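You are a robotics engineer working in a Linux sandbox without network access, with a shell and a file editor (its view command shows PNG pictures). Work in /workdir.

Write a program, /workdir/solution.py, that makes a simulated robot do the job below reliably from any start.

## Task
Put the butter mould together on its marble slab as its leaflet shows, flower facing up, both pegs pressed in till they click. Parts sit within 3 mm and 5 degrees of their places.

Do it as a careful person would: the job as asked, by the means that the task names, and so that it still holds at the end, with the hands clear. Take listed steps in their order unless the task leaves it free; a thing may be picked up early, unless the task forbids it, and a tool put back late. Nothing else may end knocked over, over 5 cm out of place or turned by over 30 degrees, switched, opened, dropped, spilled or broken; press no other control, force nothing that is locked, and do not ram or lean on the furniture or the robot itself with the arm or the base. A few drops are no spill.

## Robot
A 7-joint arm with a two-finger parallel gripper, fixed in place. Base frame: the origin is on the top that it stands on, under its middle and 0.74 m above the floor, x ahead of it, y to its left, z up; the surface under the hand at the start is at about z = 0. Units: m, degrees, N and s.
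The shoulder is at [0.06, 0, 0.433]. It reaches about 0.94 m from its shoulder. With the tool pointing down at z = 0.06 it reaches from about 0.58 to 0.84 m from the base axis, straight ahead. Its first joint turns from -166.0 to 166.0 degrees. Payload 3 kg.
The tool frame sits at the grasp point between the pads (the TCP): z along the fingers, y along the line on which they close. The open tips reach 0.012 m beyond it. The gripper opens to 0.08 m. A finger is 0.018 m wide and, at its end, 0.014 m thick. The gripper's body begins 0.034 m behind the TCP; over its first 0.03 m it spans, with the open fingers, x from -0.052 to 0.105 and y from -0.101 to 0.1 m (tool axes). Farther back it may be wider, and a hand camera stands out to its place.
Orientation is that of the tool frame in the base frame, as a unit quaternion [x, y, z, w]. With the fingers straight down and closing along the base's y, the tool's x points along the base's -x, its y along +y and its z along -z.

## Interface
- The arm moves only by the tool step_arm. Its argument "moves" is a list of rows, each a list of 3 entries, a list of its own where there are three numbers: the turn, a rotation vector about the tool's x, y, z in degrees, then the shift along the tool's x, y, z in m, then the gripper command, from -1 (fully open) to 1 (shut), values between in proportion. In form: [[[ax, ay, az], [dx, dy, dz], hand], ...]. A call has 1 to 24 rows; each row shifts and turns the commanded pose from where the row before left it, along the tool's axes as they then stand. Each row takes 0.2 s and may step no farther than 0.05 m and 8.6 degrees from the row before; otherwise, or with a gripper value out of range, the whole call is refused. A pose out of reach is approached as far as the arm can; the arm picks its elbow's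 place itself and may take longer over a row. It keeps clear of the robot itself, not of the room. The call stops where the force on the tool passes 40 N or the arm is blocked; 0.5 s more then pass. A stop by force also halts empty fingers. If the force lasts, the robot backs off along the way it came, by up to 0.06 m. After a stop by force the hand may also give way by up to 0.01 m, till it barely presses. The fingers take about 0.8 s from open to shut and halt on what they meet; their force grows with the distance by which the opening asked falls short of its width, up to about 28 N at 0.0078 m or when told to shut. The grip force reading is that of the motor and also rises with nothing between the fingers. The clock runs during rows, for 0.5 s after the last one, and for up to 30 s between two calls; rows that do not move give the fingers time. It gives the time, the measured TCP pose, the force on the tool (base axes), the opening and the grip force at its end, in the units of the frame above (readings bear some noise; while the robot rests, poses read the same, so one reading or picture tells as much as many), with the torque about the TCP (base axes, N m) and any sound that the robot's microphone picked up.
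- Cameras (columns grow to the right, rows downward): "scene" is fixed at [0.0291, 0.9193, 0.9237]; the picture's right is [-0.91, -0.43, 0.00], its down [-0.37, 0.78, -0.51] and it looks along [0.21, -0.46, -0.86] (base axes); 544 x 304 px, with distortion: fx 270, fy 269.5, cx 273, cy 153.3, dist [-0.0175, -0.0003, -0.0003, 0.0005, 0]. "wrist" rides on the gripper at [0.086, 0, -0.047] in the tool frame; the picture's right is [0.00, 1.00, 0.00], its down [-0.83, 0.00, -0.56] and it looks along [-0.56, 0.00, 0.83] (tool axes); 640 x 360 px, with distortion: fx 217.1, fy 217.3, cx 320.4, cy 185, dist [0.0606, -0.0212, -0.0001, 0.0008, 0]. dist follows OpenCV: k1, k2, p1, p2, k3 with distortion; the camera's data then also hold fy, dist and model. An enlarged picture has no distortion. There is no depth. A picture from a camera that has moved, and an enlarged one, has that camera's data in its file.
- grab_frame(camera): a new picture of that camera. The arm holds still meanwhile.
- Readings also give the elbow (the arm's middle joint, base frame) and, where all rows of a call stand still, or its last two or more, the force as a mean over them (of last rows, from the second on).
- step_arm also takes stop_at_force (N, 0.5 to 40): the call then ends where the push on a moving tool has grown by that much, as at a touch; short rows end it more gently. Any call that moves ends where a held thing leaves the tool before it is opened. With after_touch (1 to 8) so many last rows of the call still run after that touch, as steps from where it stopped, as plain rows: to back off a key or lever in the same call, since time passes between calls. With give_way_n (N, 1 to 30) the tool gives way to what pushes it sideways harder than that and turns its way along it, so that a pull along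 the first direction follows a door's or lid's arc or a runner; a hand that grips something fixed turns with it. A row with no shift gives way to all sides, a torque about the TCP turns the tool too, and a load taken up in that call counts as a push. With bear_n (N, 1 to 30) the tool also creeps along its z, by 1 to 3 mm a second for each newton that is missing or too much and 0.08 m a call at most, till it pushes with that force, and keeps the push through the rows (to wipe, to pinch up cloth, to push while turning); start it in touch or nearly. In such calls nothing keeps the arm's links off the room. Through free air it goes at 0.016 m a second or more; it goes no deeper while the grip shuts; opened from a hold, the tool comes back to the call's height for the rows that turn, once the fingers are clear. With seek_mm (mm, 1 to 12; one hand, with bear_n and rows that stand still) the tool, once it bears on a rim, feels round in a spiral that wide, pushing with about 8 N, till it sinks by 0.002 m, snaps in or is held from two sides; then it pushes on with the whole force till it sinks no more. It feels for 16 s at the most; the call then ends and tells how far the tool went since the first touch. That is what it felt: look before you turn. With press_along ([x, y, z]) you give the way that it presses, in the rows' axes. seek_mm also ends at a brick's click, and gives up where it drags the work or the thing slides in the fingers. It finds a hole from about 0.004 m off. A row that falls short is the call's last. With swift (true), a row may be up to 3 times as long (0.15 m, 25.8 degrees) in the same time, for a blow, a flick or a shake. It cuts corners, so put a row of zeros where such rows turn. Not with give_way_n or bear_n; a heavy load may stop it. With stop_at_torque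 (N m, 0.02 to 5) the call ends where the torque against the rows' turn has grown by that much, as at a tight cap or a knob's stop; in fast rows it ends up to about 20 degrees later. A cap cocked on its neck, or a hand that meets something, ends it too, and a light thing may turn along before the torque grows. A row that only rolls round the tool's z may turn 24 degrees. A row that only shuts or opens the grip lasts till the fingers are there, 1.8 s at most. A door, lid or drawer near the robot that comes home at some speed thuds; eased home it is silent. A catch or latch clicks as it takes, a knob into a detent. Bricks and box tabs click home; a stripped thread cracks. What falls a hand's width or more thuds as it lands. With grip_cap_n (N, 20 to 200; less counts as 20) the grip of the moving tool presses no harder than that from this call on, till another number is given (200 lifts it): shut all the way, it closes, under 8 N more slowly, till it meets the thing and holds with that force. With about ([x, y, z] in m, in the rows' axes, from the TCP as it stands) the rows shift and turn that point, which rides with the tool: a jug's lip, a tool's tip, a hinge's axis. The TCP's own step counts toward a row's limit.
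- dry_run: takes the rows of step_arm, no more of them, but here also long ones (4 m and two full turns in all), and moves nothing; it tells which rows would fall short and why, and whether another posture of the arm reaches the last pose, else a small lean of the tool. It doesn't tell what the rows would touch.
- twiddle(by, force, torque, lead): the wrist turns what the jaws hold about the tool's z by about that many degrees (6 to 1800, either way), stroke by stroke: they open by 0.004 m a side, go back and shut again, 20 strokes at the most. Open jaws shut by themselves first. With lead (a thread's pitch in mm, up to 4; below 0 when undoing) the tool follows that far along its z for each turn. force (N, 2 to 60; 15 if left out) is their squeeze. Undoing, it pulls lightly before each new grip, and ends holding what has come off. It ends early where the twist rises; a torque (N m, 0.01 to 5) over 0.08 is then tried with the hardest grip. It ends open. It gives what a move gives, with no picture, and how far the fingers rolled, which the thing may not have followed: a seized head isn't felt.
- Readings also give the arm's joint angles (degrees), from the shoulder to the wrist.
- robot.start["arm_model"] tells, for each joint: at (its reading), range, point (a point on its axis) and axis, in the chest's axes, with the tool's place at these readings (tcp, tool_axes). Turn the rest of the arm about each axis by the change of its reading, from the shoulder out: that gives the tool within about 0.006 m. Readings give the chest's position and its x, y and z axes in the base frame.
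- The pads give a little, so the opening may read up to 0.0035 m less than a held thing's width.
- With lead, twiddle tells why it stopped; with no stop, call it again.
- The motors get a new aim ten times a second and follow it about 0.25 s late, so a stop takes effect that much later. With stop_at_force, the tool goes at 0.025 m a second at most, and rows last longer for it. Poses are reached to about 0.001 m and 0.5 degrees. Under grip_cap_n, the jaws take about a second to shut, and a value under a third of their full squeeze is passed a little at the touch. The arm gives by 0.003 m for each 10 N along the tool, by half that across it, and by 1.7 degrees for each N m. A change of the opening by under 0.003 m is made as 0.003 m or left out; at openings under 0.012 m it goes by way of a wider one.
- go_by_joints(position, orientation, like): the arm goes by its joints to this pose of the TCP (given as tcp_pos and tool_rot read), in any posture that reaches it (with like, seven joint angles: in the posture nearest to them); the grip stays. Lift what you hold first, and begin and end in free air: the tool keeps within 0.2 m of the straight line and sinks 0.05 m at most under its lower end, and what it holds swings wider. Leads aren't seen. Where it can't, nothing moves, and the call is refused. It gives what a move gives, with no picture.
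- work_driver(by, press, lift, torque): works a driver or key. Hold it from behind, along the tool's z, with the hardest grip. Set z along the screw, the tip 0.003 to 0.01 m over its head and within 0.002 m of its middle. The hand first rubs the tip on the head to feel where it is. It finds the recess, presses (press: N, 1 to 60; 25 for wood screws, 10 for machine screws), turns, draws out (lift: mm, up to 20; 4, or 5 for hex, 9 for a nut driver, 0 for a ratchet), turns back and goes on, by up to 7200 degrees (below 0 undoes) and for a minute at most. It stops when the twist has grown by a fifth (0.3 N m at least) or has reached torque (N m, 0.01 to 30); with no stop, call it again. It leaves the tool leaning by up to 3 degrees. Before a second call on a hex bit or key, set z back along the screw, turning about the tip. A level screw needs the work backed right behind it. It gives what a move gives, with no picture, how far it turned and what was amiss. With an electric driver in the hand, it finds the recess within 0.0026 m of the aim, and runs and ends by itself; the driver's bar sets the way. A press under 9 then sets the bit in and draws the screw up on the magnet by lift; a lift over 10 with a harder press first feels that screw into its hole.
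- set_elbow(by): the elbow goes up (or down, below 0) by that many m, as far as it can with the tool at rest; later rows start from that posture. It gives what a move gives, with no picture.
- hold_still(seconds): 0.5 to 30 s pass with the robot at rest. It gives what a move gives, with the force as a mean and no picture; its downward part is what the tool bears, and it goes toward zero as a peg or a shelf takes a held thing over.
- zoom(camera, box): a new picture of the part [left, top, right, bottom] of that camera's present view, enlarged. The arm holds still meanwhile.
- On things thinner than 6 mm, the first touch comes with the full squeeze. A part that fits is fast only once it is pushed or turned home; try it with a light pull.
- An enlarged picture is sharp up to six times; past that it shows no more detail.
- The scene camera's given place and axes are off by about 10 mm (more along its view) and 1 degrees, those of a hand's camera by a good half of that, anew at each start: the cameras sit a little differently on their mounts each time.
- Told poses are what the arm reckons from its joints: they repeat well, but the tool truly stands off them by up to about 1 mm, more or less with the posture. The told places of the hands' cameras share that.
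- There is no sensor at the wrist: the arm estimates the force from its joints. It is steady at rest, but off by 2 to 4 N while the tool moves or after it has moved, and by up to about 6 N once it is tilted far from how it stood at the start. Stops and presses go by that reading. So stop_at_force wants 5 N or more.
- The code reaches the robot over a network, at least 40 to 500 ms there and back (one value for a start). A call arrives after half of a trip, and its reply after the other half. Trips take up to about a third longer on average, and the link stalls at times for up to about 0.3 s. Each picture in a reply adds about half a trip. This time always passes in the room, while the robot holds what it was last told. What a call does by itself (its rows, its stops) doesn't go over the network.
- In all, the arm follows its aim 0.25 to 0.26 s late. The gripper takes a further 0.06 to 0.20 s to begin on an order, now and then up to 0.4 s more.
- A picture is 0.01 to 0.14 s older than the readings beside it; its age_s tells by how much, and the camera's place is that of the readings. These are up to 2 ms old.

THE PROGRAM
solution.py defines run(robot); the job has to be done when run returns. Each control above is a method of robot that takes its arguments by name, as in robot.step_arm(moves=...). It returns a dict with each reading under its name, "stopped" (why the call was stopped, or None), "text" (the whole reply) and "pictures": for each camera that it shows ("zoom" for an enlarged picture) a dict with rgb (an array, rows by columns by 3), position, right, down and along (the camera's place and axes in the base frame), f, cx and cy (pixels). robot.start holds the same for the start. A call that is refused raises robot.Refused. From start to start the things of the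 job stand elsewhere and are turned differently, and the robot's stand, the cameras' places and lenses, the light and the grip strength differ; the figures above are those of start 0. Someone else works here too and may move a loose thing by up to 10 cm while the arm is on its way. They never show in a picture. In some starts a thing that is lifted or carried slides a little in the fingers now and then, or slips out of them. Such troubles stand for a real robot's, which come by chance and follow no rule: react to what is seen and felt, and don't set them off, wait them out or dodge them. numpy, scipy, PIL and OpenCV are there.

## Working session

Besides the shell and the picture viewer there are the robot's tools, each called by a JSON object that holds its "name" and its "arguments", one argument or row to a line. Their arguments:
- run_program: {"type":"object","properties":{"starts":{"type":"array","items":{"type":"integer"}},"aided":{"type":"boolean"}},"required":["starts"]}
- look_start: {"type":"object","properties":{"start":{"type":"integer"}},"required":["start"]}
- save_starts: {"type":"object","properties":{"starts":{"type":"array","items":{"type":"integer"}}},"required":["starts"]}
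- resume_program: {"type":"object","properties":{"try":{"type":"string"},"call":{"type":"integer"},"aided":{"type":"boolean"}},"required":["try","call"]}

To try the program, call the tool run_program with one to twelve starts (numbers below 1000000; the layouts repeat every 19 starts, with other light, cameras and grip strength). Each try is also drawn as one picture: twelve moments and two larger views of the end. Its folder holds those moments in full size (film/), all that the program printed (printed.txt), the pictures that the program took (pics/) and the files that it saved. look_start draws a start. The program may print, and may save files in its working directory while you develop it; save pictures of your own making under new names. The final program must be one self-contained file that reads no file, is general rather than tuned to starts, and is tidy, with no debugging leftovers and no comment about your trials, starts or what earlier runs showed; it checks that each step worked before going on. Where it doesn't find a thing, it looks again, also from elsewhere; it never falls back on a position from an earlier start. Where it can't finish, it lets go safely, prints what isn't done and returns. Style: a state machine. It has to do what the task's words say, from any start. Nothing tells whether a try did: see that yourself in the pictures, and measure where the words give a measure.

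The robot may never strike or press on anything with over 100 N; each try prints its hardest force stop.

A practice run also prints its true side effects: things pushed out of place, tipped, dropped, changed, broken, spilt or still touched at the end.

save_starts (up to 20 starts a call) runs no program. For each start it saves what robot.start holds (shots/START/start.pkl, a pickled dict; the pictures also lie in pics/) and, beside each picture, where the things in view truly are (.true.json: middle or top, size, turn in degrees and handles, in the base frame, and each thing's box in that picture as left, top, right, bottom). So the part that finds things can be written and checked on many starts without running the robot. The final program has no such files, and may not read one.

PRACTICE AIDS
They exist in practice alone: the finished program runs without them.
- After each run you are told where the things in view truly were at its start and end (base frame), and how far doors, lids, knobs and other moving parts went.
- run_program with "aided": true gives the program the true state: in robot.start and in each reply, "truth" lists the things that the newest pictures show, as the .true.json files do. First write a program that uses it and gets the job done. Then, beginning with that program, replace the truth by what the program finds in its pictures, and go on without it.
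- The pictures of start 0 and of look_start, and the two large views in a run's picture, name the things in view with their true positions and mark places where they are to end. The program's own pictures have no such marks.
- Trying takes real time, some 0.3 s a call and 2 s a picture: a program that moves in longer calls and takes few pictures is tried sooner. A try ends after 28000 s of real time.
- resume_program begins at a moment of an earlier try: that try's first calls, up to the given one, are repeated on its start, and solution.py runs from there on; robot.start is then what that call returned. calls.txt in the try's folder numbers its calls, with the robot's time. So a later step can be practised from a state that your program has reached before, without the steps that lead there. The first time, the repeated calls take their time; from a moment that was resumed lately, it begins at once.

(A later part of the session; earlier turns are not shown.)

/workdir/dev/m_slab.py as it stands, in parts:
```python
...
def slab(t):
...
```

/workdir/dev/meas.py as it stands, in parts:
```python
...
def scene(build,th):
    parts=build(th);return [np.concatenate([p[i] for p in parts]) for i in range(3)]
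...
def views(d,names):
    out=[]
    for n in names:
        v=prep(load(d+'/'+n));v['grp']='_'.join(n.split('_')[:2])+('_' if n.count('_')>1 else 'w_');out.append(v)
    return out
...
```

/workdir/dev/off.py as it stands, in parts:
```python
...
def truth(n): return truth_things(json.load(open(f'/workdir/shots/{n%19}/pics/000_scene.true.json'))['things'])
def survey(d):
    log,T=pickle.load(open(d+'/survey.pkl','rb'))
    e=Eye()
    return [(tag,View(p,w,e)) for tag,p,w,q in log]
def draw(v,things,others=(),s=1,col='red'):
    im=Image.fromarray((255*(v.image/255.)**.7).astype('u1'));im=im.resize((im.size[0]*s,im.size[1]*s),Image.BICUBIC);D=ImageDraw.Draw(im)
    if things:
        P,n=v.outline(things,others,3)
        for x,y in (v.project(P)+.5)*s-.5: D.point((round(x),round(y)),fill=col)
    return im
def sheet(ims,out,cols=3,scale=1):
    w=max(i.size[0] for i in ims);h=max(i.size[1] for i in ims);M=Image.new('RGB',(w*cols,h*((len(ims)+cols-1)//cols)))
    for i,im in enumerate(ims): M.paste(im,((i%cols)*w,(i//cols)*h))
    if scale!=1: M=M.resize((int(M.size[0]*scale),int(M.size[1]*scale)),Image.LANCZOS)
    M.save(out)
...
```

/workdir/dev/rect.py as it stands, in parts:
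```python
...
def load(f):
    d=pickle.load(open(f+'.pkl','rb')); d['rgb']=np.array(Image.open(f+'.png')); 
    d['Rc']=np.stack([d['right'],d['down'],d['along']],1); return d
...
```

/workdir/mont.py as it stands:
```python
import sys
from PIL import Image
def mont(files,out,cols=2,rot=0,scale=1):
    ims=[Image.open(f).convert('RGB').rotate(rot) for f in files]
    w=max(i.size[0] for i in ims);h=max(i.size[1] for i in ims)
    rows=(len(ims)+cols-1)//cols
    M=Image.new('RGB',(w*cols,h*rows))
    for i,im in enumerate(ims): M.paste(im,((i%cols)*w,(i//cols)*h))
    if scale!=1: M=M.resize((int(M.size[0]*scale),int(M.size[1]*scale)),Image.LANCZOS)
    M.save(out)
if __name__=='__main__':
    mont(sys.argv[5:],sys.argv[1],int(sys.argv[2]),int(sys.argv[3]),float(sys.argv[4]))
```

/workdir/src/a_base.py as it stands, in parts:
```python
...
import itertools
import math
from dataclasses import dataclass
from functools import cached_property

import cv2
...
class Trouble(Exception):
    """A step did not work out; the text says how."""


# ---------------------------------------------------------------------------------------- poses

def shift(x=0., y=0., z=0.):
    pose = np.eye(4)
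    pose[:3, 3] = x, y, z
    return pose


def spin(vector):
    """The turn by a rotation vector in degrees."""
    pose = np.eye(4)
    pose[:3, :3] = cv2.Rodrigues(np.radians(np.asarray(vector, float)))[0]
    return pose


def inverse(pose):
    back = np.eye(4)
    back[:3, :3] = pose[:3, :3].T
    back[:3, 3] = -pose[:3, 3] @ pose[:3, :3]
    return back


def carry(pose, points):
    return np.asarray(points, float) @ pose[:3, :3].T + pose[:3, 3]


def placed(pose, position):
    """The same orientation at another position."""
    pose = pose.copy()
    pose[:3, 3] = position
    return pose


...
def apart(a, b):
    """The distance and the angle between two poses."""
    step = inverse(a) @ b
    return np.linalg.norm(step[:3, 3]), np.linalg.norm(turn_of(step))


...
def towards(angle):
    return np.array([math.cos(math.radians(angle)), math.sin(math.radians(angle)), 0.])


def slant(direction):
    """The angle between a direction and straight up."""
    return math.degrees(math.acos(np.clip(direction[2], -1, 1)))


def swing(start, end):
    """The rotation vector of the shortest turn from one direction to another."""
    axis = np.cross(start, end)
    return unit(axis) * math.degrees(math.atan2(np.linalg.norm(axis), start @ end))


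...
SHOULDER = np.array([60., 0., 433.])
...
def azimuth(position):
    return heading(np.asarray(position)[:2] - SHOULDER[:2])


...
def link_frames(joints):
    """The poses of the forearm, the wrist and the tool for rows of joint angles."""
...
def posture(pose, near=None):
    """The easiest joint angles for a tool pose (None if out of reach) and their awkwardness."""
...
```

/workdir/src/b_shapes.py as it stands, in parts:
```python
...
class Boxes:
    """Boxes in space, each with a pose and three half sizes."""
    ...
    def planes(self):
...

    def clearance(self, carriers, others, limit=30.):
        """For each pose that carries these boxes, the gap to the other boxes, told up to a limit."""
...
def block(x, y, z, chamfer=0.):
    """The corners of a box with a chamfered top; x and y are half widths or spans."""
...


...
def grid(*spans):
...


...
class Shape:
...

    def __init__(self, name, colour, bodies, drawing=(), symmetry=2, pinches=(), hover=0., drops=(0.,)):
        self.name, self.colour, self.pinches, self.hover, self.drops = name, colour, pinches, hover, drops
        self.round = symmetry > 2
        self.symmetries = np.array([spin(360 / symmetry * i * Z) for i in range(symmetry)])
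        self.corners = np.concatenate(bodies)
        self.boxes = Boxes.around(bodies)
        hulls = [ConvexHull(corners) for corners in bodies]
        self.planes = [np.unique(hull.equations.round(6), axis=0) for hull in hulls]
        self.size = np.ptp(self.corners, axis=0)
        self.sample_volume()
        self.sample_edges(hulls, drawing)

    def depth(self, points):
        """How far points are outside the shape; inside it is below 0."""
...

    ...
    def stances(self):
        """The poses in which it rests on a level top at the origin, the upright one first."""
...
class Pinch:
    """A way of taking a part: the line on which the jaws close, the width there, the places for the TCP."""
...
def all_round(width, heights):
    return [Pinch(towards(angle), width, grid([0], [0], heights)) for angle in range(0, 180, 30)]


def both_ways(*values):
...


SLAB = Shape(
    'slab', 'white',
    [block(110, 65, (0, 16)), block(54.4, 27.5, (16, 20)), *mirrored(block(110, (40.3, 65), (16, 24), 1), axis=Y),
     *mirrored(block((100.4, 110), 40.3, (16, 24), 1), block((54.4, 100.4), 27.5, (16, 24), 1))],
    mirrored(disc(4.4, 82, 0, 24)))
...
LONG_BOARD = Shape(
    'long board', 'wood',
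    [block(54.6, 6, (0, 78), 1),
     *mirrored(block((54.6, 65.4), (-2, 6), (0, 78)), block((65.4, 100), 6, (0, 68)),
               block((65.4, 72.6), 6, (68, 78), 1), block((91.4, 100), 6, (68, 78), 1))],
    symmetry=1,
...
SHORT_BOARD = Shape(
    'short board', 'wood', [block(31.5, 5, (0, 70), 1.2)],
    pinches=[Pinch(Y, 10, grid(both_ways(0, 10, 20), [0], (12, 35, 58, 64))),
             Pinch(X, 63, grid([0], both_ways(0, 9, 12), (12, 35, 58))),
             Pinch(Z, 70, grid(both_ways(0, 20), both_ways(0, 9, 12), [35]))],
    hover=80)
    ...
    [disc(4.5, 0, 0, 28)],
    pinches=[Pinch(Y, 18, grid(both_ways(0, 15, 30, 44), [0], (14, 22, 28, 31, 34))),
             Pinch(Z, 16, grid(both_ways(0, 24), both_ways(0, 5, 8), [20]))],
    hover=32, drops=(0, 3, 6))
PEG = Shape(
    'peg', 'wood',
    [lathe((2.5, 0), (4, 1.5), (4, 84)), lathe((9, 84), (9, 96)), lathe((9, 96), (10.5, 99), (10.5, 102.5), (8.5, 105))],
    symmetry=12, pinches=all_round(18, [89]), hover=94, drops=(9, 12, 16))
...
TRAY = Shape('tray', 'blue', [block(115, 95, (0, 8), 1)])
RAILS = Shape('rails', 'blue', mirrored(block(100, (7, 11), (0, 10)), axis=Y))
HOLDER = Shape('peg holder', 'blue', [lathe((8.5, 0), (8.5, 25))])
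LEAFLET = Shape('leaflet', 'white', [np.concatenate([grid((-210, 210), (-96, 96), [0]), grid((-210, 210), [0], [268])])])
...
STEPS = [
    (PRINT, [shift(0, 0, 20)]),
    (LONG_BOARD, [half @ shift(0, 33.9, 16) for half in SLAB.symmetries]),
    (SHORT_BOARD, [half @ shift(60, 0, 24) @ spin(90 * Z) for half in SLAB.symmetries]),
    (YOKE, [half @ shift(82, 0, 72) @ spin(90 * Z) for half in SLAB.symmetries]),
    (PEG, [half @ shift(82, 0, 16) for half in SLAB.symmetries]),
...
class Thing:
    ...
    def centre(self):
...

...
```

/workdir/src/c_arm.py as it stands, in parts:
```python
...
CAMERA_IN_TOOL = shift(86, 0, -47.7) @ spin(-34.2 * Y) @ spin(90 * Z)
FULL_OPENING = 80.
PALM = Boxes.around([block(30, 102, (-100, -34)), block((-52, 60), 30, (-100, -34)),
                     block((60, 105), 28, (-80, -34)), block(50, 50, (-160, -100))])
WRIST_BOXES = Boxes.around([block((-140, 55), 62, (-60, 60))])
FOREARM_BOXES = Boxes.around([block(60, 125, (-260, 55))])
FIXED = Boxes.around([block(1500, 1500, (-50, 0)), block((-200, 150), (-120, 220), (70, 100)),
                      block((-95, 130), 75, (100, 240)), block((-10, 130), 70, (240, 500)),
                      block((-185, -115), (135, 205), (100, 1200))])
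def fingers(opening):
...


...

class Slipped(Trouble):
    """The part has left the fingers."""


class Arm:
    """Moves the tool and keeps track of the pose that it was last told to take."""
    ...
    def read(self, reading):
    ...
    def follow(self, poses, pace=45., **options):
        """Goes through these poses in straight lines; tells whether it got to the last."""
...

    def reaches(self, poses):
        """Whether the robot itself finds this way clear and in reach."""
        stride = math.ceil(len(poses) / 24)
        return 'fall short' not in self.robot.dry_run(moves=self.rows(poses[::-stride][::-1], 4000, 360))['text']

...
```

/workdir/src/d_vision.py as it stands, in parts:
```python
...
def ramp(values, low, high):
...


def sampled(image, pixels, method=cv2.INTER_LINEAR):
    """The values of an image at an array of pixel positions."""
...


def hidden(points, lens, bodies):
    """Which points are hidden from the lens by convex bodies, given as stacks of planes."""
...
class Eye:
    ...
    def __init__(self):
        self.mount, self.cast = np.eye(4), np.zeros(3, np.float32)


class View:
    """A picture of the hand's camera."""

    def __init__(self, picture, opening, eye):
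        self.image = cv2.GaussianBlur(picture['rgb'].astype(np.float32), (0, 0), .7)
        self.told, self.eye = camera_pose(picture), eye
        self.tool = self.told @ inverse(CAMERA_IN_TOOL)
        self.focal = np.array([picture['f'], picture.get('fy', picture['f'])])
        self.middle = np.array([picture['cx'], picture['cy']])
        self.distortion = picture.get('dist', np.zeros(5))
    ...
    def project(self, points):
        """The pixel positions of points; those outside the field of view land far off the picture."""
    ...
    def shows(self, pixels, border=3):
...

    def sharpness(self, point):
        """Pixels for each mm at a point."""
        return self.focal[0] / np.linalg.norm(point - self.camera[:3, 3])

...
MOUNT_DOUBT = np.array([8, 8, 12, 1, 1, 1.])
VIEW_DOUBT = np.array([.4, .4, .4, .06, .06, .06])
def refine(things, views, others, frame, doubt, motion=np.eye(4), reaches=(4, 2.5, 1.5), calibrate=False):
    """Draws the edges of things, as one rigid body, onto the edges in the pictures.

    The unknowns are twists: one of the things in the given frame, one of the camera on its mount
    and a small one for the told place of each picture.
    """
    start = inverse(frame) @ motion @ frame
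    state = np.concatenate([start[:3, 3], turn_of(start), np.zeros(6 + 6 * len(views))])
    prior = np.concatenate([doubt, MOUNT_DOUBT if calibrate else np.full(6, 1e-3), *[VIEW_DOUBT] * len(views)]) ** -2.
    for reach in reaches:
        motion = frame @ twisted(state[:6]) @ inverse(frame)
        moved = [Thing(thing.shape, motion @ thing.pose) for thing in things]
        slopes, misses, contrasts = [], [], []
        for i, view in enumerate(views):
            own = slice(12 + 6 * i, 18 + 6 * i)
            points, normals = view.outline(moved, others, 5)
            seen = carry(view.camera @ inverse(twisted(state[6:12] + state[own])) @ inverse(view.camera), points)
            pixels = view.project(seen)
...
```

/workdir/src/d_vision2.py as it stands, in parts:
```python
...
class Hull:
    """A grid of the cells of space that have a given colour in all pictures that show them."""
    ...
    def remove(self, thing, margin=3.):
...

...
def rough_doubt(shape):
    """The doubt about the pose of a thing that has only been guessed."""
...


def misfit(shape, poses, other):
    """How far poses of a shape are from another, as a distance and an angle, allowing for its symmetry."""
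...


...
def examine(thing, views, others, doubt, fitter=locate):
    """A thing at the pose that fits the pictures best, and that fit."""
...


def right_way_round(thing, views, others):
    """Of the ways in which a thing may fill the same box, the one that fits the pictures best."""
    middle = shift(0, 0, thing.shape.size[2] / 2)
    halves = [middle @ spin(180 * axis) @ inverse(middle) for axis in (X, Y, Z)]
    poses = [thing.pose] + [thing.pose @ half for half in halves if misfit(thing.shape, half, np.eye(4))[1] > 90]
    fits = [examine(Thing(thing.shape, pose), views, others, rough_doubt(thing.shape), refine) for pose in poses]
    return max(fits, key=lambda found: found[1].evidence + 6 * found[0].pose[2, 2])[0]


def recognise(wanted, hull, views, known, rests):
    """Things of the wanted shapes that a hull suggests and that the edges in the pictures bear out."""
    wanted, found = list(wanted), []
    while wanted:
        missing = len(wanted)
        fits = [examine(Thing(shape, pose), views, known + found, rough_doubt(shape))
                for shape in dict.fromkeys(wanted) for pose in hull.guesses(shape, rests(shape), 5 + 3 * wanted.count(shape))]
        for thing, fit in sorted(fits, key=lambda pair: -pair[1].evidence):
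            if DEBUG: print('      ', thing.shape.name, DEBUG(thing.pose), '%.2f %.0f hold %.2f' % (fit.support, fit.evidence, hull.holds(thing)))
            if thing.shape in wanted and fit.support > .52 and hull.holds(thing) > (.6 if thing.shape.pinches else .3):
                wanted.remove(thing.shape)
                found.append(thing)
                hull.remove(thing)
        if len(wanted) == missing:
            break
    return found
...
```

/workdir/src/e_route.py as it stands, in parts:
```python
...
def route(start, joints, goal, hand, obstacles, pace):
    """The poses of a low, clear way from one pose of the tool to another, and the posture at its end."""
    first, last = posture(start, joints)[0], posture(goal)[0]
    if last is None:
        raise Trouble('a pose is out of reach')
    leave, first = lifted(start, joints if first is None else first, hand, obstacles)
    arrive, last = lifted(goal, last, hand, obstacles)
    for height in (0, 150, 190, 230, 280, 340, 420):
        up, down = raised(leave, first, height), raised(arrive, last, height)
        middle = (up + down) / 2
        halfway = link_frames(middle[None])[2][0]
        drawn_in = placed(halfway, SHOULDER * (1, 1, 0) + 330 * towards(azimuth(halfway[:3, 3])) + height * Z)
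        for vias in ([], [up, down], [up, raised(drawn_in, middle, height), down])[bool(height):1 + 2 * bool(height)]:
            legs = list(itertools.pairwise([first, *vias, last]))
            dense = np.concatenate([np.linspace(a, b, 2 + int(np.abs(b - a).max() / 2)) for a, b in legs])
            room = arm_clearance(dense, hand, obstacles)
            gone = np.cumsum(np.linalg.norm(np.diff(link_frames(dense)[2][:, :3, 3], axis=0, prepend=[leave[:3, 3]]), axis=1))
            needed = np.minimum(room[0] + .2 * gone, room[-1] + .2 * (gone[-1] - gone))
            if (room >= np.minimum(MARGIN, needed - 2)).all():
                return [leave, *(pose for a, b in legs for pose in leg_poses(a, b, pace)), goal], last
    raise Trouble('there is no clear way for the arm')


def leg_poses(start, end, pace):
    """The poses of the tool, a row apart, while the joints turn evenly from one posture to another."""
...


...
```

```bash
cd /workdir; git init -q 2>/dev/null; cp src/d_vision2.py src/d_vision_find.py; rm src/d_vision2.py; python - <<'EOF'
p='src/a_base.py'; s=open(p).read()
s=s.replace('''    """A step did not work out; the text says how."""
''','''    """A step did not work out; the text says how."""


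class NoWay(Trouble):
    """The arm cannot get to a pose."""


class Slipped(Trouble):
    """The part has left the fingers."""
''')
s=s.replace("import math\nfrom dataclasses import dataclass\nfrom functools import cached_property","import math\nfrom contextlib import suppress\nfrom dataclasses import dataclass\nfrom functools import cache, cached_property")
open(p,'w').write(s.rstrip()+'\n')

p='src/c_arm.py'; s=open(p).read()
s=s.replace('''class Slipped(Trouble):
    """The part has left the fingers."""


''','')
s=s.replace('''    def reaches(self, poses):''','''    def feel_to(self, pose, force, pace=3.):
        """Goes slowly to a pose, allowing for the arm's sag, unless it meets this force; tells how far short it ends."""
        self.follow([pose @ inverse(self.pose) @ self.aim], pace, stop_at_force=force)
        return np.linalg.norm(pose[:3, 3] - self.pose[:3, 3])

    def reaches(self, poses):''')
open(p,'w').write(s)

p='src/e_route.py'; s=open(p).read()
s=s.replace("raise Trouble(","raise NoWay(")
s=s.replace("[leave, *(pose for a, b in legs for pose in leg_poses(a, b, pace)), goal], last","[leave, *(pose for a, b in legs for pose in leg_poses(a, b, pace)), goal]")
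s=s.replace("from one pose of the tool to another, and the posture at its end.","from one pose of the tool to another.")
open(p,'w').write(s)

p='src/b_shapes.py'; s=open(p).read()
s=s.replace('''    return [Pinch(towards(angle), width, grid([0], [0], heights)) for angle in range(0, 180, 30)]''','''    return [Pinch(towards(angle), width, carry(spin(angle * Z), grid([0], both_ways(0, 4.5, 8), heights)))
            for angle in range(0, 180, 30)]''')
s=s.replace("(14, 22, 28, 31, 34)","(14, 22, 28, 31, 33)").replace("drops=(0, 3, 6)","drops=(0, 3.5, 5.5)")
s=s.replace("        self.size = np.ptp(self.corners, axis=0)\n","        self.size = np.ptp(self.corners, axis=0)\n        self.volume = sum(hull.volume for hull in hulls)\n")
s=s.replace('''    def __init__(self, name, colour, bodies, drawing=(), symmetry=2, pinches=(), hover=0., drops=(0.,)):
        self.name, self.colour, self.pinches, self.hover, self.drops = name, colour, pinches, hover, drops
        self.round = symmetry > 2
        self.symmetries = np.array([spin(360 / symmetry * i * Z) for i in range(symmetry)])
        self.corners = np.concatenate(bodies)
''','''    def __init__(self, name, colour, bodies, drawing=(), symmetry=2, reversible=False, pinches=(), hover=0., drops=(0.,)):
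        self.name, self.colour, self.pinches, self.hover, self.drops = name, colour, pinches, hover, drops
        self.round = symmetry > 2
        self.corners = np.concatenate(bodies)
        ends = [np.eye(4), shift(z=self.corners[:, 2].max()) @ spin(180 * X)][:1 + reversible]
        self.symmetries = np.array([spin(360 / symmetry * i * Z) @ end for end in ends for i in range(symmetry)])
''')
s=s.replace("[block(31.5, 5, (0, 70), 1.2)],\n","[block(31.5, 5, (0, 70), 1.2)], reversible=True,\n")
open(p,'w').write(s)

p='src/d_vision.py'; s=open(p).read()
s=s.replace('''    prior = np.concatenate([doubt, MOUNT_DOUBT if calibrate else np.full(6, 1e-3), *[VIEW_DOUBT] * len(views)]) ** -2.
''','''    one_place = all(apart(view.told, views[0].told)[0] < 1 for view in views)
    prior = (np.concatenate([doubt, MOUNT_DOUBT * calibrate, *[VIEW_DOUBT * (not one_place)] * len(views)]) + 1e-3) ** -2
''')
s=s.replace('''    def sharpness(self, point):''','''    def box_round(self, points, tool):
        """The part of such a picture that would show these points with the tool at another pose."""
        pixels = np.clip(self.project(carry(self.tool @ inverse(tool), points)), 0, self.size)
        half = self.size / 2 * np.clip((np.ptp(pixels, axis=0) / self.size).max() + .04, 1 / 6, 1)
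        middle = np.clip((pixels.min(0) + pixels.max(0)) / 2, half, self.size - half)
        return [int(edge) for edge in (*(middle - half), *(middle + half))]

    def sharpness(self, point):''')
s=s.replace('''        self.mount, self.cast = np.eye(4), np.zeros(3, np.float32)
''','''        self.mount, self.cast = np.eye(4), np.zeros(3, np.float32)

    def calibrate(self, slab, views, others, reaches):
        """Fits the mount together with the slab's pose, and takes the marble as white; tells how well it fits."""
        fit = refine([slab], views, others, shift(*slab.centre), np.array([6, 6, .4, .05, .05, 3]), reaches=reaches, calibrate=True)
        slab.pose, self.mount = fit.motion @ slab.pose, self.mount @ fit.mount
        rim = carry(slab.pose, grid(np.linspace(-100, 100, 30), both_ways(48, 58), [24]))
        colours = np.concatenate([sampled(view.image, view.project(rim))[view.shows(view.project(rim))] for view in views])
        light = np.log(colours[colours.max(1) <= max(240, np.quantile(colours.max(1), .1))] + 6)
        self.cast = np.median(light - light[:, 1:2], 0).astype(np.float32)
        return fit.support
''')
open(p,'w').write(s)
EOF
cat > src/f_scene.py <<'EOF'


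# ---------------------------------------------------------------------------------------- scene

def overview(views, colour, cell, height):
    """The hull of a colour over all that the arm can reach."""
    return Hull(views, colour, (-300, -950, 4), (1000, 950, height), cell)


def upright(shape):
    return [shift(z=6 * bool(shape.pinches)) @ shape.stances[0]]


def lying(shape):
    return [shift(z=height) @ stance for stance in shape.stances for height in (3, 22, 96)]


def leaning(shape):
    poses = [spin(angle * towards(side)) @ stance for stance in shape.stances for side in range(0, 360, 90) for angle in (15, 35)]
    return [shift(z=6 - carry(pose, shape.corners)[:, 2].min()) @ pose for pose in poses]


class Scene:
    """What is known about the table and the things on it. The places of the mould are in the slab's frame."""

    def __init__(self):
        self.places = [Thing(shape, seat) for shape, seats in STEPS for seat in seats]
        self.slab, self.filled, self.loose, self.fixtures = None, [], [], []
        self.unknown = Boxes.around([block(1200, 1200, (0, 280))])
        self.ground = self.table = self.bare = None

    @property
    def empty(self):
        return [place for place in self.places if place not in self.filled]

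    @property
    def missing(self):
        """The shapes of the parts that have not been found."""
        shapes = [place.shape for place in self.empty]
        for part in self.loose:
            with suppress(ValueError):
                shapes.remove(part.shape)
        return shapes

    def in_place(self, place):
        return Thing(place.shape, self.slab.pose @ place.pose)

    def mould(self, without=None):
        return [self.slab, *(self.in_place(place) for place in self.filled if place is not without)] if self.slab else []

    def around(self, without=None):
        """The things that are not part of the mould."""
        return [thing for thing in self.fixtures + self.loose if thing is not without]

    def things(self, without=None):
        return self.mould() + self.around(without)

    def obstacles(self, without=None):
        return sum((thing.boxes for thing in self.things(without)), FIXED + self.unknown)

    def count(self, shape):
        return sum(thing.shape is shape for thing in self.fixtures)

    def find_fixtures(self, views):
        for shape, number, cell, height in ((LEAFLET, 1, 16, 320), (TRAY, 2, 6, 9)):
            if self.count(shape) < number:
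                hull = overview(views, shape.colour, cell, height)
                for thing in self.fixtures:
                    hull.remove(thing)
                self.fixtures += recognise([shape] * (number - self.count(shape)), hull, views, self.things(), upright)

    def map_table(self, views):
        """Finds the table's top, the bare part of it, and what stands on it besides the known things."""
        green, blue = (overview(views, colour, 10, 5) for colour in ('green', 'blue'))
        self.ground, self.bare = green.points[:, :, 0], green.filled[..., 0] > .7
        top = np.zeros(self.bare.shape, np.uint8)
        patches = cv2.findContours(cv2.morphologyEx(self.bare.astype(np.uint8), cv2.MORPH_OPEN, np.ones((5, 5))),
                                   cv2.RETR_EXTERNAL, cv2.CHAIN_APPROX_SIMPLE)[0]
        if not patches:
            raise Trouble('the table was not made out')
        largest = max(map(cv2.contourArea, patches))
        cv2.fillConvexPoly(top, cv2.convexHull(np.concatenate([p for p in patches if cv2.contourArea(p) > largest / 10])), 1)
        self.table = top > 0
        odd = self.table & ((green.share + blue.share < .3) & (green.seeing > 1))[..., 0]
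        odd = cv2.morphologyEx(odd.astype(np.uint8), cv2.MORPH_OPEN, np.ones((5, 5)))[::3, ::3] > 0
        cell = Boxes.around([block(20, 20, (0, 120 if self.count(LEAFLET) else 280))])
        cells = np.array([shift(*point[:2]) for point in self.ground[::3, ::3][odd]]).reshape(-1, 4, 4)
        known = sum((thing.boxes for thing in self.things()), Boxes(FIXED.poses[1:], FIXED.halves[1:]))
        cells = cells[cell.clearance(cells, known, 25) >= 25]
        self.unknown = Boxes(cells @ cell.poses[0], np.tile(cell.halves, (len(cells), 1)))

    def on_table(self, points):
        cells = np.round((points[..., :2] - self.ground[0, 0, :2]) / 10).astype(int)
        return self.table[tuple(np.moveaxis(np.clip(cells, 0, np.array(self.table.shape) - 1), -1, 0))]

    def stray_wood(self, hull, margin):
        """Leaves in a hull only what is over the table and is none of the known things."""
        hull.filled *= self.on_table(hull.points)
        for thing in self.things():
            if thing.shape.colour != 'blue':
                hull.remove(thing, margin if thing.shape is not LEAFLET else 15)
        return hull

    def wood_spots(self, views):
        """The places where the pictures show wood that is not accounted for, those near the slab first."""
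        hull = self.stray_wood(overview(views, 'wood', 10, 35), 12)
        amount = cv2.GaussianBlur(hull.filled.max(2), (0, 0), 6)
        spots = hull.points[:, :, -1][(amount == cv2.dilate(amount, np.ones((21, 21)))) & (amount > .006)]
        return sorted(spots, key=lambda spot: np.linalg.norm(spot - self.slab.centre))

    def find_parts(self, views, spot):
        """Finds anew the parts round a spot."""
        self.loose = [part for part in self.loose if np.linalg.norm((part.centre - spot)[:2]) > 170]
        hull = self.stray_wood(Hull(views, 'wood', (*spot[:2] - 240, 2), (*spot[:2] + 240, 150), 4), 3)
        found = []
        for rests in (upright, lying, leaning):
            if rests is upright or not found:
                found += recognise(self.missing, hull, views, self.things(), rests)
        for part in found:
            part.pose = settled(part, views, self.things() + [other for other in found if other is not part]).pose
            stand = {PEG: HOLDER, LONG_BOARD: RAILS, SHORT_BOARD: RAILS}.get(part.shape)
            if stand and slant(part.pose[:3, 2]) < 5 and abs(part.pose[2, 3] - 8) < 3 and not self.filled:
                self.fixtures.append(Thing(stand, part.pose.copy()))
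        self.loose += found

    def free_spots(self, part):
        """A few bare places, well within reach, where a part may be put down."""
        points = self.ground[::2, ::2][self.bare[::2, ::2]] * (1, 1, 0)
        room = cv2.distanceTransform(self.bare.astype(np.uint8), cv2.DIST_L2, 5)[::2, ::2][self.bare[::2, ::2]] * 10
        probe = Boxes.around([block(1, 1, (1, 120))])
        known = sum((thing.boxes for thing in self.things(part)), Boxes(FIXED.poses[1:], FIXED.halves[1:]))
        room = np.minimum(room + 20, probe.clearance(np.array([shift(*point) for point in points]), known, 160))
        merit = (np.minimum(room, 160) - .5 * np.abs(np.linalg.norm((points - SHOULDER)[:, :2], axis=1) - 480)
                 - .1 * np.linalg.norm(points - part.centre, axis=1))
        merit[room < 45 + part.shape.size.max() / 4] = -np.inf
        spots = []
        while len(spots) < 3 and merit.max(initial=-np.inf) > -np.inf:
            spots.append(points[merit.argmax()])
            merit[np.linalg.norm(points - spots[-1], axis=1) < 130] = -np.inf
        return spots
EOF
cat > src/g_plan.py <<'EOF'


# --------------------------------------------------------------------------------------- grasps

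STAND_OFF = 65.
TAKING_SPARE, LEAVING_SPARE = 22., 9.


def hand_boxes(opening):
    return PALM + fingers(min(opening, FULL_OPENING))


@dataclass
class Holds:
    """Ways of holding a part: the tool's poses in the part's frame, the widths there and how insecure each is."""
    poses: np.ndarray
    widths: np.ndarray
    costs: np.ndarray

    def with_another(self, pose, width):
        return Holds(np.append(self.poses, [pose], 0), np.append(self.widths, width), np.append(self.costs, 0))


@cache
def holds_of(shape):
    def depths(poses, points):
        return shape.depth(points @ poses[:, :3, :3].transpose(0, 2, 1) + poses[:, None, :3, 3])

    kept = []
    for pinch in shape.pinches:
        along = X if abs(pinch.axis[2]) > .5 else Z
        frame = np.eye(4)
        frame[:3, :3] = np.column_stack([np.cross(pinch.axis, along), pinch.axis, along])
        poses = np.array([shift(*place) @ frame @ spin(angle * Y) @ spin(roll * Z)
                          for place in pinch.places for angle in range(0, 360, 10) for roll in (0, 180)])
        poses = poses[PALM.clearance(poses, shape.boxes) > 4]
        inner = min(pinch.width + LEAVING_SPARE, FULL_OPENING) / 2
        poses = poses[depths(poses, grid((-9, 0, 9), both_ways(inner), range(12, -60, -8))).min(1) > .5]
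        pads = [grid(np.linspace(-8, 8, 7), [side], np.linspace(-7, 11, 10)) for side in both_ways(pinch.width / 2 - 1.5)]
        contact = np.min([ramp(depths(poses, pad), 1, -1).mean(1) for pad in pads], 0)
        contact /= contact.max()
        kept += [(pose, pinch.width, 2.5 * (1 - share) ** 2) for pose, share in zip(poses, contact) if share > .17]
    return Holds(*map(np.array, zip(*kept)))


def hand_costs(part, holds, obstacles, spare):
    """How awkward each way of holding a part is where it stands; infinite where the hand has no room."""
    tools = part.pose @ holds.poses
    tilt, slope = np.degrees(np.arccos(np.clip(-tools[:, 2, 2], -1, 1))), np.degrees(np.arcsin(np.clip(tools[:, 2, 1], -1, 1)))
    lever = np.linalg.norm((tools[:, :3, 3] - part.centre)[:, :2], axis=1)
    costs = holds.costs / 2 + (tilt / 45) ** 2 + (slope / 20) ** 2 + (lever / 60) ** 2 * (.2 + part.shape.volume / 1e5)
    costs[(tilt > 92) | (np.abs(slope) > 50)] = np.inf
    for width in np.unique(holds.widths):
        for boxes, least, ample in ((fingers(min(width + spare, FULL_OPENING)), .9, 3), (PALM, 4, 14)):
            for back in (0, STAND_OFF / 2):
                index = np.flatnonzero((holds.widths == width) & np.isfinite(costs))
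                gap = boxes.clearance(tools[index] @ shift(z=-back), obstacles, ample)
                costs[index] += np.where(gap < least, np.inf, .4 * ramp(gap, ample, least))
    return costs


def arm_cost(tool, rise, obstacles):
    """How awkward it is for the arm to come to a pose of the tool along the fingers and from above."""
    joints, cost = posture(tool)
    if joints is None:
        return np.inf
    near = [posture(pose, joints) for pose in (tool @ shift(z=-STAND_OFF), shift(z=rise) @ tool)]
    if any(other is None for other, _ in near):
        return np.inf
    forearm, wrist, _ = link_frames(np.array([joints] + [other for other, _ in near]))
    gap = min(FOREARM_BOXES.clearance(forearm, obstacles).min(), WRIST_BOXES.clearance(wrist, obstacles).min())
    return np.inf if gap < 5 else max(cost, *(other for _, other in near)) + ramp(gap, 25, 5)


@dataclass
class Goal:
    """Where a part is let go: its pose, and the place in the mould that it then drops into, by so much."""
    pose: np.ndarray
    place: Thing = None
    drop: float = 0.


@dataclass
class Transfer:
    part: Thing
    hold: np.ndarray
    width: float
    goal: Goal
    cost: float


def plan_transfer(part, goals, rests, obstacles, shunned, held=None):
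    """The first leg of the easiest way to bring a part to a goal, if need be by way of rests on the table.

    The cost of the arm's posture is taken as middling until a promising way needs it. None if there is no way.
    """
    shape, middling, regrip = part.shape, .7, 3.
    holds = holds_of(shape).with_another(held.hold, held.width) if held else holds_of(shape)
    stops = [Goal(part.pose), *goals, *rests]
    costs = np.array([hand_costs(Thing(shape, stop.pose), holds, obstacles, LEAVING_SPARE if stop.place else TAKING_SPARE)
                      for stop in stops]) + middling
    checked = np.zeros(costs.shape, bool)
    for stop, row in zip(stops, costs):
        if stop.place:
            lenses = (shift(z=shape.hover - stop.drop) @ stop.pose @ holds.poses @ CAMERA_IN_TOOL)[:, :3, 3]
            foot = placed(stop.pose, stop.pose[:3, 3] + (10 - stop.drop) * Z)[:3, 3]
            row[np.isfinite(row)] += stop.drop / 6 + hidden(lenses[np.isfinite(row)], foot, [obstacles.planes()])
    if held:
        costs[0, :-1], costs[0, -1], checked[0, -1] = np.inf, 0, True
    ends = np.arange(1, 1 + len(goals))
    for _ in range(1500):
        values = np.full(len(stops), np.inf)
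        values[ends] = 0
        for _ in range(4 if rests else 1):
            onward = (costs + values[:, None]).min(0)
            values[1 + len(goals):] = regrip + (costs[1 + len(goals):] + onward).min(1)
        if not np.isfinite((costs[0] + onward).min()):
            break
        steps, here = [], 0
        while here not in ends:
            hold = (costs[here] + onward).argmin()
            steps += [(here, hold), (here := (costs[:, hold] + values).argmin(), hold)]
        unchecked = [step for step in steps if not checked[step]]
        if not unchecked:
            there, hold = steps[1]
            return Transfer(part, holds.poses[hold], holds.widths[hold], stops[there], sum(costs[step] for step in steps))
        for stop, hold in unchecked:
            tool = stops[stop].pose @ holds.poses[hold]
            failures = sum(max(apart(tool, other)) < 17 for other in shunned)
            rise = shape.hover + 15 if stops[stop].place else 50
            costs[stop, hold] += arm_cost(tool, rise, obstacles) - middling + 2.5 * failures
            checked[stop, hold] = True
    return None


def seat_goals(scene, places):
    return [Goal(shift(z=drop) @ scene.slab.pose @ place.pose @ symmetry, place, drop)
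            for place in places for symmetry in place.shape.symmetries for drop in place.shape.drops]


def rest_goals(scene, part, stances):
    return [Goal(shift(*spot) @ spin((azimuth(spot) + yaw) * Z) @ stance)
            for spot in scene.free_spots(part) for stance in stances for yaw in range(0, 360, 45)]
EOF
python - <<'EOF'
p='/workdir/src/d_vision_find.py'; s=open(p).read()
a=s.index("def right_way_round"); b=s.index("def recognise")
s=s[:a]+'''def settled(thing, views, others):
    """The best fit among the ways in which a thing may fill the same box, as it was found or level."""
    shape, middle = thing.shape, shift(z=thing.shape.size[2] / 2)
    halves = [middle @ spin(180 * axis) @ inverse(middle) for axis in (X, Y, Z)]
    poses = [thing.pose] + [thing.pose @ half for half in halves if misfit(shape, half, np.eye(4))[1] > 90]
    for pose in list(poses):
        lean = spin(swing(pose[:3, 2], Z))
        if 1 < slant(pose[:3, 2]) < 10:
            poses.append(shift(*thing.centre) @ lean @ shift(*-thing.centre) @ pose)
    fits = [examine(Thing(shape, pose), views, others, rough_doubt(shape), refine) for pose in poses]
    return max(fits, key=lambda found: found[1].evidence + 6 * found[0].pose[2, 2])[0]


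'''+s[b:]
open(p,'w').write(s)
EOF
cd dev; cat > t11.py <<'EOF'
from off import *
for s,_ in STEPS:
    t0=time.time();h=holds_of(s);print(s.name,len(h.poses),len(s.stances),round(time.time()-t0,1),s.volume)
for n in (range(19) if len(sys.argv)<2 else map(int,sys.argv[1:])):
    T=truth(n);sc=Scene();sc.slab=[t for t in T if t.shape is SLAB][0]
    sc.loose=[t for t in T if t.shape.pinches];sc.fixtures=[t for t in T if t.shape in(TRAY,LEAFLET)]
    for t in sc.loose:
        st={PEG:HOLDER,LONG_BOARD:RAILS,SHORT_BOARD:RAILS}.get(t.shape)
        if st: sc.fixtures.append(Thing(st,t.pose))
    sc.unknown=Boxes(np.zeros((0,4,4)),np.zeros((0,3)))
    out=[];t0=time.time()
    while sc.empty:
        shape=sc.empty[0].shape;places=[p for p in sc.empty if p.shape is shape]
        P=[plan_transfer(t,seat_goals(sc,places),[],sc.obstacles(t),[]) for t in sc.loose if t.shape is shape]
        P=[p for p in P if p]
        if not P:
            out.append(shape.name[:5]+' NONE');sc.loose.remove([t for t in sc.loose if t.shape is shape][0]);sc.filled.append(places[0]);continue
        p=min(P,key=lambda p:p.cost)
        out.append('%s %.1f (%d,%g)t%d%s'%(shape.name[:2],p.cost,p.hold[0,3],p.hold[2,3],round(slant(-p.hold[:3,2])),'d%g'%p.goal.drop if p.goal.drop else ''))
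        sc.loose.remove(p.part);sc.filled.append(p.goal.place)
    print(n,'%.0fs'%(time.time()-t0),' | '.join(out))
EOF
python t11.py
```

```text
flower print 1392 4 0.1 81648.0
long board 590 6 0.2 175754.66666666666
short board 1546 3 0.1 43997.184000000016
yoke 1274 4 0.2 36813.6
peg 1336 3 0.3 9907.728625065756
plunger 2056 4 0.5 110534.90863417007
0 8s fl 2.7 (-42,17.5)t10d2 | lo 0.2 (0,66)t10 | lo 0.2 (0,66)t10 | sh 0.0 (0,58)t0 | sh 1.7 (10,64)t30 | yo 2.5 (-15,33)t10d5.5 | yo 4.0 (44,31)t20d5.5 | pe 2.0 (0,89)t0d9 | pe 2.1 (0,89)t0d9 | pl 0.0 (0,80)t0
1 12s flowe NONE | lo 2.0 (-30,66)t10 | lo 9.3 (86,58)t10 | sh 1.3 (-10,58)t10 | sh 1.9 (0,64)t30 | yo 3.7 (0,33)t10d5.5 | yoke NONE | pe 2.9 (0,89)t10d12 | peg NONE | pl 1.3 (0,80)t30
2 8s fl 2.8 (-42,17.5)t10d2 | lo 0.4 (0,66)t10 | lo 0.5 (15,66)t10 | sh 0.0 (0,58)t0 | sh 1.9 (10,64)t30 | yo 2.4 (0,33)t10d5.5 | yo 3.3 (-15,33)t20d5.5 | pe 2.0 (0,89)t0d9 | pe 2.2 (0,89)t0d9 | pl 0.0 (0,80)t0
3 15s flowe NONE | lo 0.7 (0,66)t0 | lo 3.9 (30,66)t10 | sh 0.9 (-10,58)t0 | sh 1.8 (0,64)t20 | yo 2.5 (0,33)t0d3.5 | yo 3.6 (-15,33)t20d5.5 | pe 3.1 (0,89)t0d9 | peg NONE | pl 1.4 (0,80)t10
4 14s flowe NONE | lo 0.2 (0,66)t0 | lo 0.9 (0,66)t0 | sh 0.1 (0,58)t0 | sh 2.4 (-10,64)t20 | yo 2.2 (0,33)t0d3.5 | yoke NONE | pe 2.0 (0,89)t0d9 | peg NONE | pl 1.2 (0,80)t10
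5 8s flowe NONE | lo 0.3 (0,66)t0 | lo 2.5 (15,66)t10 | sh 0.4 (0,58)t0 | sh 1.4 (-10,58)t10 | yo 3.1 (-15,33)t10d5.5 | yo 3.9 (-15,33)t20d5.5 | pe 2.1 (0,89)t0d9 | peg NONE | pl 0.9 (0,80)t10
6 7s fl 2.8 (-42,17.5)t10d2 | lo 0.4 (0,66)t10 | long  NONE | sh 0.0 (0,58)t0 | sh 0.8 (0,64)t20 | yo 3.0 (15,33)t0d3.5 | yo 3.2 (-15,33)t20d5.5 | pe 2.0 (0,89)t0d9 | pe 2.1 (0,89)t0d9 | pl 0.0 (0,80)t0
7 9s fl 6.7 (-15,19.5)t40d2 | lo 0.2 (0,66)t0 | lo 1.5 (0,66)t0 | sh 0.0 (0,58)t0 | sh 1.4 (-10,58)t0 | yo 3.1 (15,33)t0d3.5 | yo 3.1 (-15,33)t20d5.5 | pe 2.0 (0,89)t0d9 | pe 3.3 (0,89)t10d12 | pl 0.6 (0,80)t0
8 8s flowe NONE | lo 0.5 (0,66)t0 | lo 0.1 (0,66)t0 | sh 0.0 (0,58)t0 | sh 0.0 (0,58)t0 | yo 3.4 (-15,33)t20d5.5 | yo 4.0 (-15,33)t20d5.5 | pe 2.4 (0,89)t0d9 | pe 2.7 (0,89)t0d9 | pl 0.0 (0,80)t0
9 15s fl 2.9 (0,19.5)t20d2 | lo 1.4 (0,66)t0 | lo 4.3 (42,66)t10 | sh 0.9 (-10,58)t0 | sh 1.2 (0,64)t20 | yo 2.5 (0,33)t0d3.5 | yo 4.0 (-15,33)t20d5.5 | pe 3.1 (0,89)t0d9 | peg NONE | pl 1.5 (0,76)t10
10 15s flowe NONE | lo 0.2 (0,66)t0 | lo 1.0 (0,66)t10 | sh 0.0 (0,58)t0 | sh 0.9 (-10,58)t10 | yo 2.6 (0,33)t10d5.5 | yo 3.4 (-15,33)t20d5.5 | pe 2.0 (0,89)t0d9 | peg NONE | pl 1.5 (-2,76)t0
11 8s fl 3.3 (-42,17.5)t10d2 | lo 0.6 (0,66)t0 | lo 0.0 (0,66)t0 | sh 0.0 (0,58)t0 | sh 0.0 (0,58)t0 | yo 3.4 (-15,33)t20d5.5 | yo 4.1 (-15,33)t20d5.5 | pe 2.4 (0,89)t0d9 | pe 2.7 (0,89)t0d9 | pl 0.0 (0,80)t0
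12 9s fl 6.9 (-15,19.5)t40d2 | lo 0.1 (0,66)t0 | long  NONE | sh 0.2 (0,58)t0 | sh 0.9 (0,58)t10 | yo 2.9 (-15,33)t10d5.5 | yo 3.2 (-15,33)t20d5.5 | pe 2.0 (0,89)t0d9 | pe 3.4 (0,89)t10d12 | pl 1.3 (-2,80)t0
13 15s flowe NONE | lo 0.5 (0,66)t0 | lo 3.8 (30,66)t10 | sh 1.1 (0,58)t0 | sh 1.2 (-10,58)t10 | yo 2.2 (15,33)t0d3.5 | yo 2.6 (-44,31)t20d5.5 | pe 2.8 (0,89)t0d9 | peg NONE | pl 1.0 (0,80)t10
14 8s flowe NONE | lo 0.0 (0,66)t0 | lo 0.3 (0,66)t0 | sh 0.0 (0,58)t0 | sh 0.1 (0,58)t0 | yo 3.1 (-15,33)t20d5.5 | yo 3.4 (-15,33)t20d5.5 | pe 2.2 (0,89)t0d9 | pe 2.7 (0,89)t0d9 | pl 0.1 (0,80)t0
15 16s fl 2.5 (0,17.5)t20d2 | lo 0.5 (0,66)t10 | lo 1.7 (0,66)t10 | sh 0.5 (0,58)t0 | short NONE | yo 2.0 (0,33)t0d3.5 | yoke NONE | pe 2.2 (0,89)t0d9 | peg NONE | pl 1.6 (0,80)t20
16 16s flowe NONE | lo 0.2 (0,66)t0 | lo 2.0 (15,66)t10 | sh 0.4 (0,58)t0 | sh 1.5 (0,64)t10 | yo 1.9 (-15,33)t0d3.5 | yo 3.8 (0,33)t10d5.5 | pe 2.1 (0,89)t0d9 | pe 3.6 (-3,89)t10d12 | pl 0.5 (0,80)t10
17 8s fl 1.8 (-30,19.5)t0 | lo 0.4 (0,66)t0 | lo 0.2 (0,66)t10 | sh 0.0 (0,58)t0 | sh 0.7 (0,64)t20 | yo 3.0 (15,33)t0d3.5 | yo 3.2 (-15,33)t20d5.5 | pe 2.0 (0,89)t0d9 | pe 2.1 (0,89)t0d9 | pl 0.0 (0,80)t0
18 17s flowe NONE | lo 2.2 (30,66)t10 | lo 9.6 (-86,58)t10 | sh 1.1 (0,64)t20 | short NONE | yo 2.8 (0,33)t10d5.5 | yoke NONE | pe 3.1 (0,89)t10d12 | peg NONE | pl 2.5 (2,80)t20
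```

```bash
cd /workdir/dev; cat > t12.py <<'EOF'
from off import *
def scene(n):
    T=truth(n);sc=Scene();sc.slab=[t for t in T if t.shape is SLAB][0]
    sc.loose=[t for t in T if t.shape.pinches];sc.fixtures=[t for t in T if t.shape in(TRAY,LEAFLET)]
    for t in sc.loose:
        st={PEG:HOLDER,LONG_BOARD:RAILS,SHORT_BOARD:RAILS}.get(t.shape)
        if st: sc.fixtures.append(Thing(st,t.pose))
    sc.unknown=Boxes(np.zeros((0,4,4)),np.zeros((0,3)))
    return sc
def why(tool,rise,ob):
    j,c=posture(tool)
    if j is None: return 'ik'
    near=[posture(p,j) for p in (tool@shift(z=-STAND_OFF),shift(z=rise)@tool)]
    if near[0][0] is None: return 'back'
    if near[1][0] is None: return 'rise'
    f,w,_=link_frames(np.array([j]+[o for o,_ in near]))
    if FOREARM_BOXES.clearance(f,ob).min()<5: return 'forearm'
    if WRIST_BOXES.clearance(w,ob).min()<5: return 'wrist'
    return 'ok'
import collections
if __name__=='__main__':
  for n in map(int,sys.argv[1:]):
    sc=scene(n)
    while sc.empty:
        shape=sc.empty[0].shape;places=[p for p in sc.empty if p.shape is shape]
        P=[plan_transfer(t,seat_goals(sc,places),[],sc.obstacles(t),[]) for t in sc.loose if t.shape is shape]
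        P=[p for p in P if p]
        if not P:
            t=[t for t in sc.loose if t.shape is shape][0];H=holds_of(shape);ob=sc.obstacles(t)
            a=hand_costs(t,H,ob,TAKING_SPARE);G=seat_goals(sc,places)
            b=np.array([hand_costs(Thing(shape,g.pose),H,ob,LEAVING_SPARE) for g in G])
            both=np.isfinite(a)&np.isfinite(b).any(0)
            print(n,shape.name,t.centre.round(),'pick',np.isfinite(a).sum(),'put',np.isfinite(b).any(0).sum(),'both',both.sum(),
              dict(collections.Counter(why(t.pose@H.poses[i],50,ob) for i in np.flatnonzero(both))),
              dict(collections.Counter(why(G[k].pose@H.poses[i],shape.hover+15,ob) for k,i in np.argwhere(np.isfinite(b)&both)[::max(1,both.sum()//100)])))
            sc.loose.remove(t);sc.filled.append(places[0]);continue
        p=min(P,key=lambda p:p.cost)
        sc.loose.remove(p.part);sc.filled.append(p.goal.place)
EOF
python t12.py 1 3 4 5 6 8 12 14 15 18
```

```text
1 flower print [199. -66.  15.] pick 0 put 0 both 0 {} {}
1 yoke [ 219. -163.   26.] pick 87 put 152 both 33 {'ok': 3, 'forearm': 9, 'ik': 19, 'back': 2} {'forearm': 5, 'ik': 44, 'back': 26, 'rise': 2}
1 peg [ 309. -163.   80.] pick 722 put 732 both 600 {'ok': 355, 'forearm': 130, 'back': 35, 'ik': 80} {'ok': 289, 'back': 375, 'wrist': 49, 'rise': 233, 'ik': 784, 'forearm': 77}
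3 flower print [ 168. -200.   15.] pick 0 put 162 both 0 {} {}
3 peg [ 141. -382.   80.] pick 844 put 888 both 769 {'ok': 566, 'back': 9, 'ik': 137, 'forearm': 39, 'wrist': 18} {'ok': 582, 'forearm': 263, 'ik': 493, 'back': 585, 'rise': 205, 'wrist': 40}
4 flower print [ 163. -187.   15.] pick 0 put 164 both 0 {} {}
4 yoke [ 113. -272.   26.] pick 177 put 222 both 63 {'ik': 34, 'back': 2, 'forearm': 13, 'ok': 14} {'ok': 17, 'forearm': 40, 'back': 53, 'ik': 69, 'rise': 1}
4 peg [ 147. -370.   80.] pick 923 put 924 both 842 {'ok': 635, 'back': 12, 'ik': 142, 'forearm': 22, 'wrist': 31} {'back': 575, 'ok': 367, 'ik': 549, 'forearm': 211, 'rise': 275}
5 flower print [260. -23.  15.] pick 10 put 162 both 8 {'forearm': 4, 'ik': 4} {'ok': 11, 'ik': 2, 'forearm': 9}
5 peg [ 370. -120.   80.] pick 706 put 900 both 650 {'ok': 498, 'forearm': 43, 'ik': 98, 'back': 10, 'rise': 1} {'ok': 551, 'rise': 283, 'ik': 672, 'back': 596, 'wrist': 49, 'forearm': 235}
6 long board [370. 737.  46.] pick 38 put 59 both 33 {'ik': 33} {'ok': 27, 'ik': 6}
8 flower print [260. 177.  15.] pick 21 put 164 both 12 {'forearm': 7, 'ik': 5} {'ok': 44}
12 long board [372. 437.  46.] pick 17 put 60 both 13 {'ik': 3, 'ok': 10} {'ok': 3, 'forearm': 5, 'back': 5}
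14 flower print [257.  75.  15.] pick 45 put 164 both 26 {'ik': 26} {'ok': 86}
15 short board [422. 103.  43.] pick 313 put 98 both 68 {'ok': 52, 'ik': 16} {'rise': 16, 'back': 32, 'ik': 56, 'forearm': 8}
15 yoke [  78. -318.   26.] pick 191 put 216 both 72 {'ik': 33, 'ok': 36, 'forearm': 3} {'forearm': 14, 'back': 27, 'ok': 15, 'ik': 58, 'rise': 2}
15 peg [ 141. -382.   80.] pick 798 put 696 both 640 {'ok': 503, 'back': 9, 'ik': 109, 'forearm': 11, 'wrist': 8} {'ik': 452, 'back': 210, 'forearm': 122, 'rise': 212, 'ok': 213}
18 flower print [ 105. -190.   15.] pick 0 put 162 both 0 {} {}
18 short board [369.  95.  43.] pick 215 put 98 both 56 {'ok': 48, 'ik': 8} {'rise': 18, 'back': 20, 'ik': 36, 'forearm': 6}
18 yoke [  45. -269.   26.] pick 151 put 202 both 57 {'ik': 31, 'back': 4, 'forearm': 14, 'ok': 8} {'forearm': 8, 'back': 24, 'ik': 46, 'ok': 3, 'rise': 3}
18 peg [ 105. -337.   80.] pick 694 put 696 both 576 {'ok': 427, 'forearm': 15, 'back': 24, 'ik': 100, 'wrist': 10} {'ik': 500, 'back': 127, 'ok': 213, 'rise': 202, 'forearm': 57}
```

```bash
cd /workdir/dev; cat >> off.py <<'EOF'
def wire(im,v,boxes,s=1,col='yellow'):
    D=ImageDraw.Draw(im);C=grid((-1,1),(-1,1),(-1,1))
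    for p,h in zip(boxes.poses,boxes.halves):
        for a,b in itertools.combinations(C,2):
            if (a!=b).sum()==1:
                u=v.project(carry(p,np.linspace(a*h,b*h,30)))
                for c,d in zip(u,u[1:]):
                    if min(*c,*d)>-3000: D.line([*((c+.5)*s),*((d+.5)*s)],fill=col)
    return im
EOF
cat > t13.py <<'EOF'
from off import *
M=pickle.load(open('/tmp/mounts.pkl','rb'));ims=[]
for d,idx in (('018_start3',(1,2,13,14,15)),('019_start7',(1,13,14,15))):
    S=survey('../runs/'+d);S[0][1].eye.mount=M[d]
    for i in idx:
        v=S[i][1];ims.append(wire(draw(v,[]),v,Boxes(FIXED.poses[1:],FIXED.halves[1:])))
sheet(ims,'/tmp/a.png',3)
EOF
python t13.py; cd ..; python mont.py /tmp/b.png 2 0 1.7 shots/1/pics/000_scene.png shots/18/pics/000_scene.png shots/3/pics/000_scene.png shots/5/pics/000_scene.png
```

```text
(no output)
```

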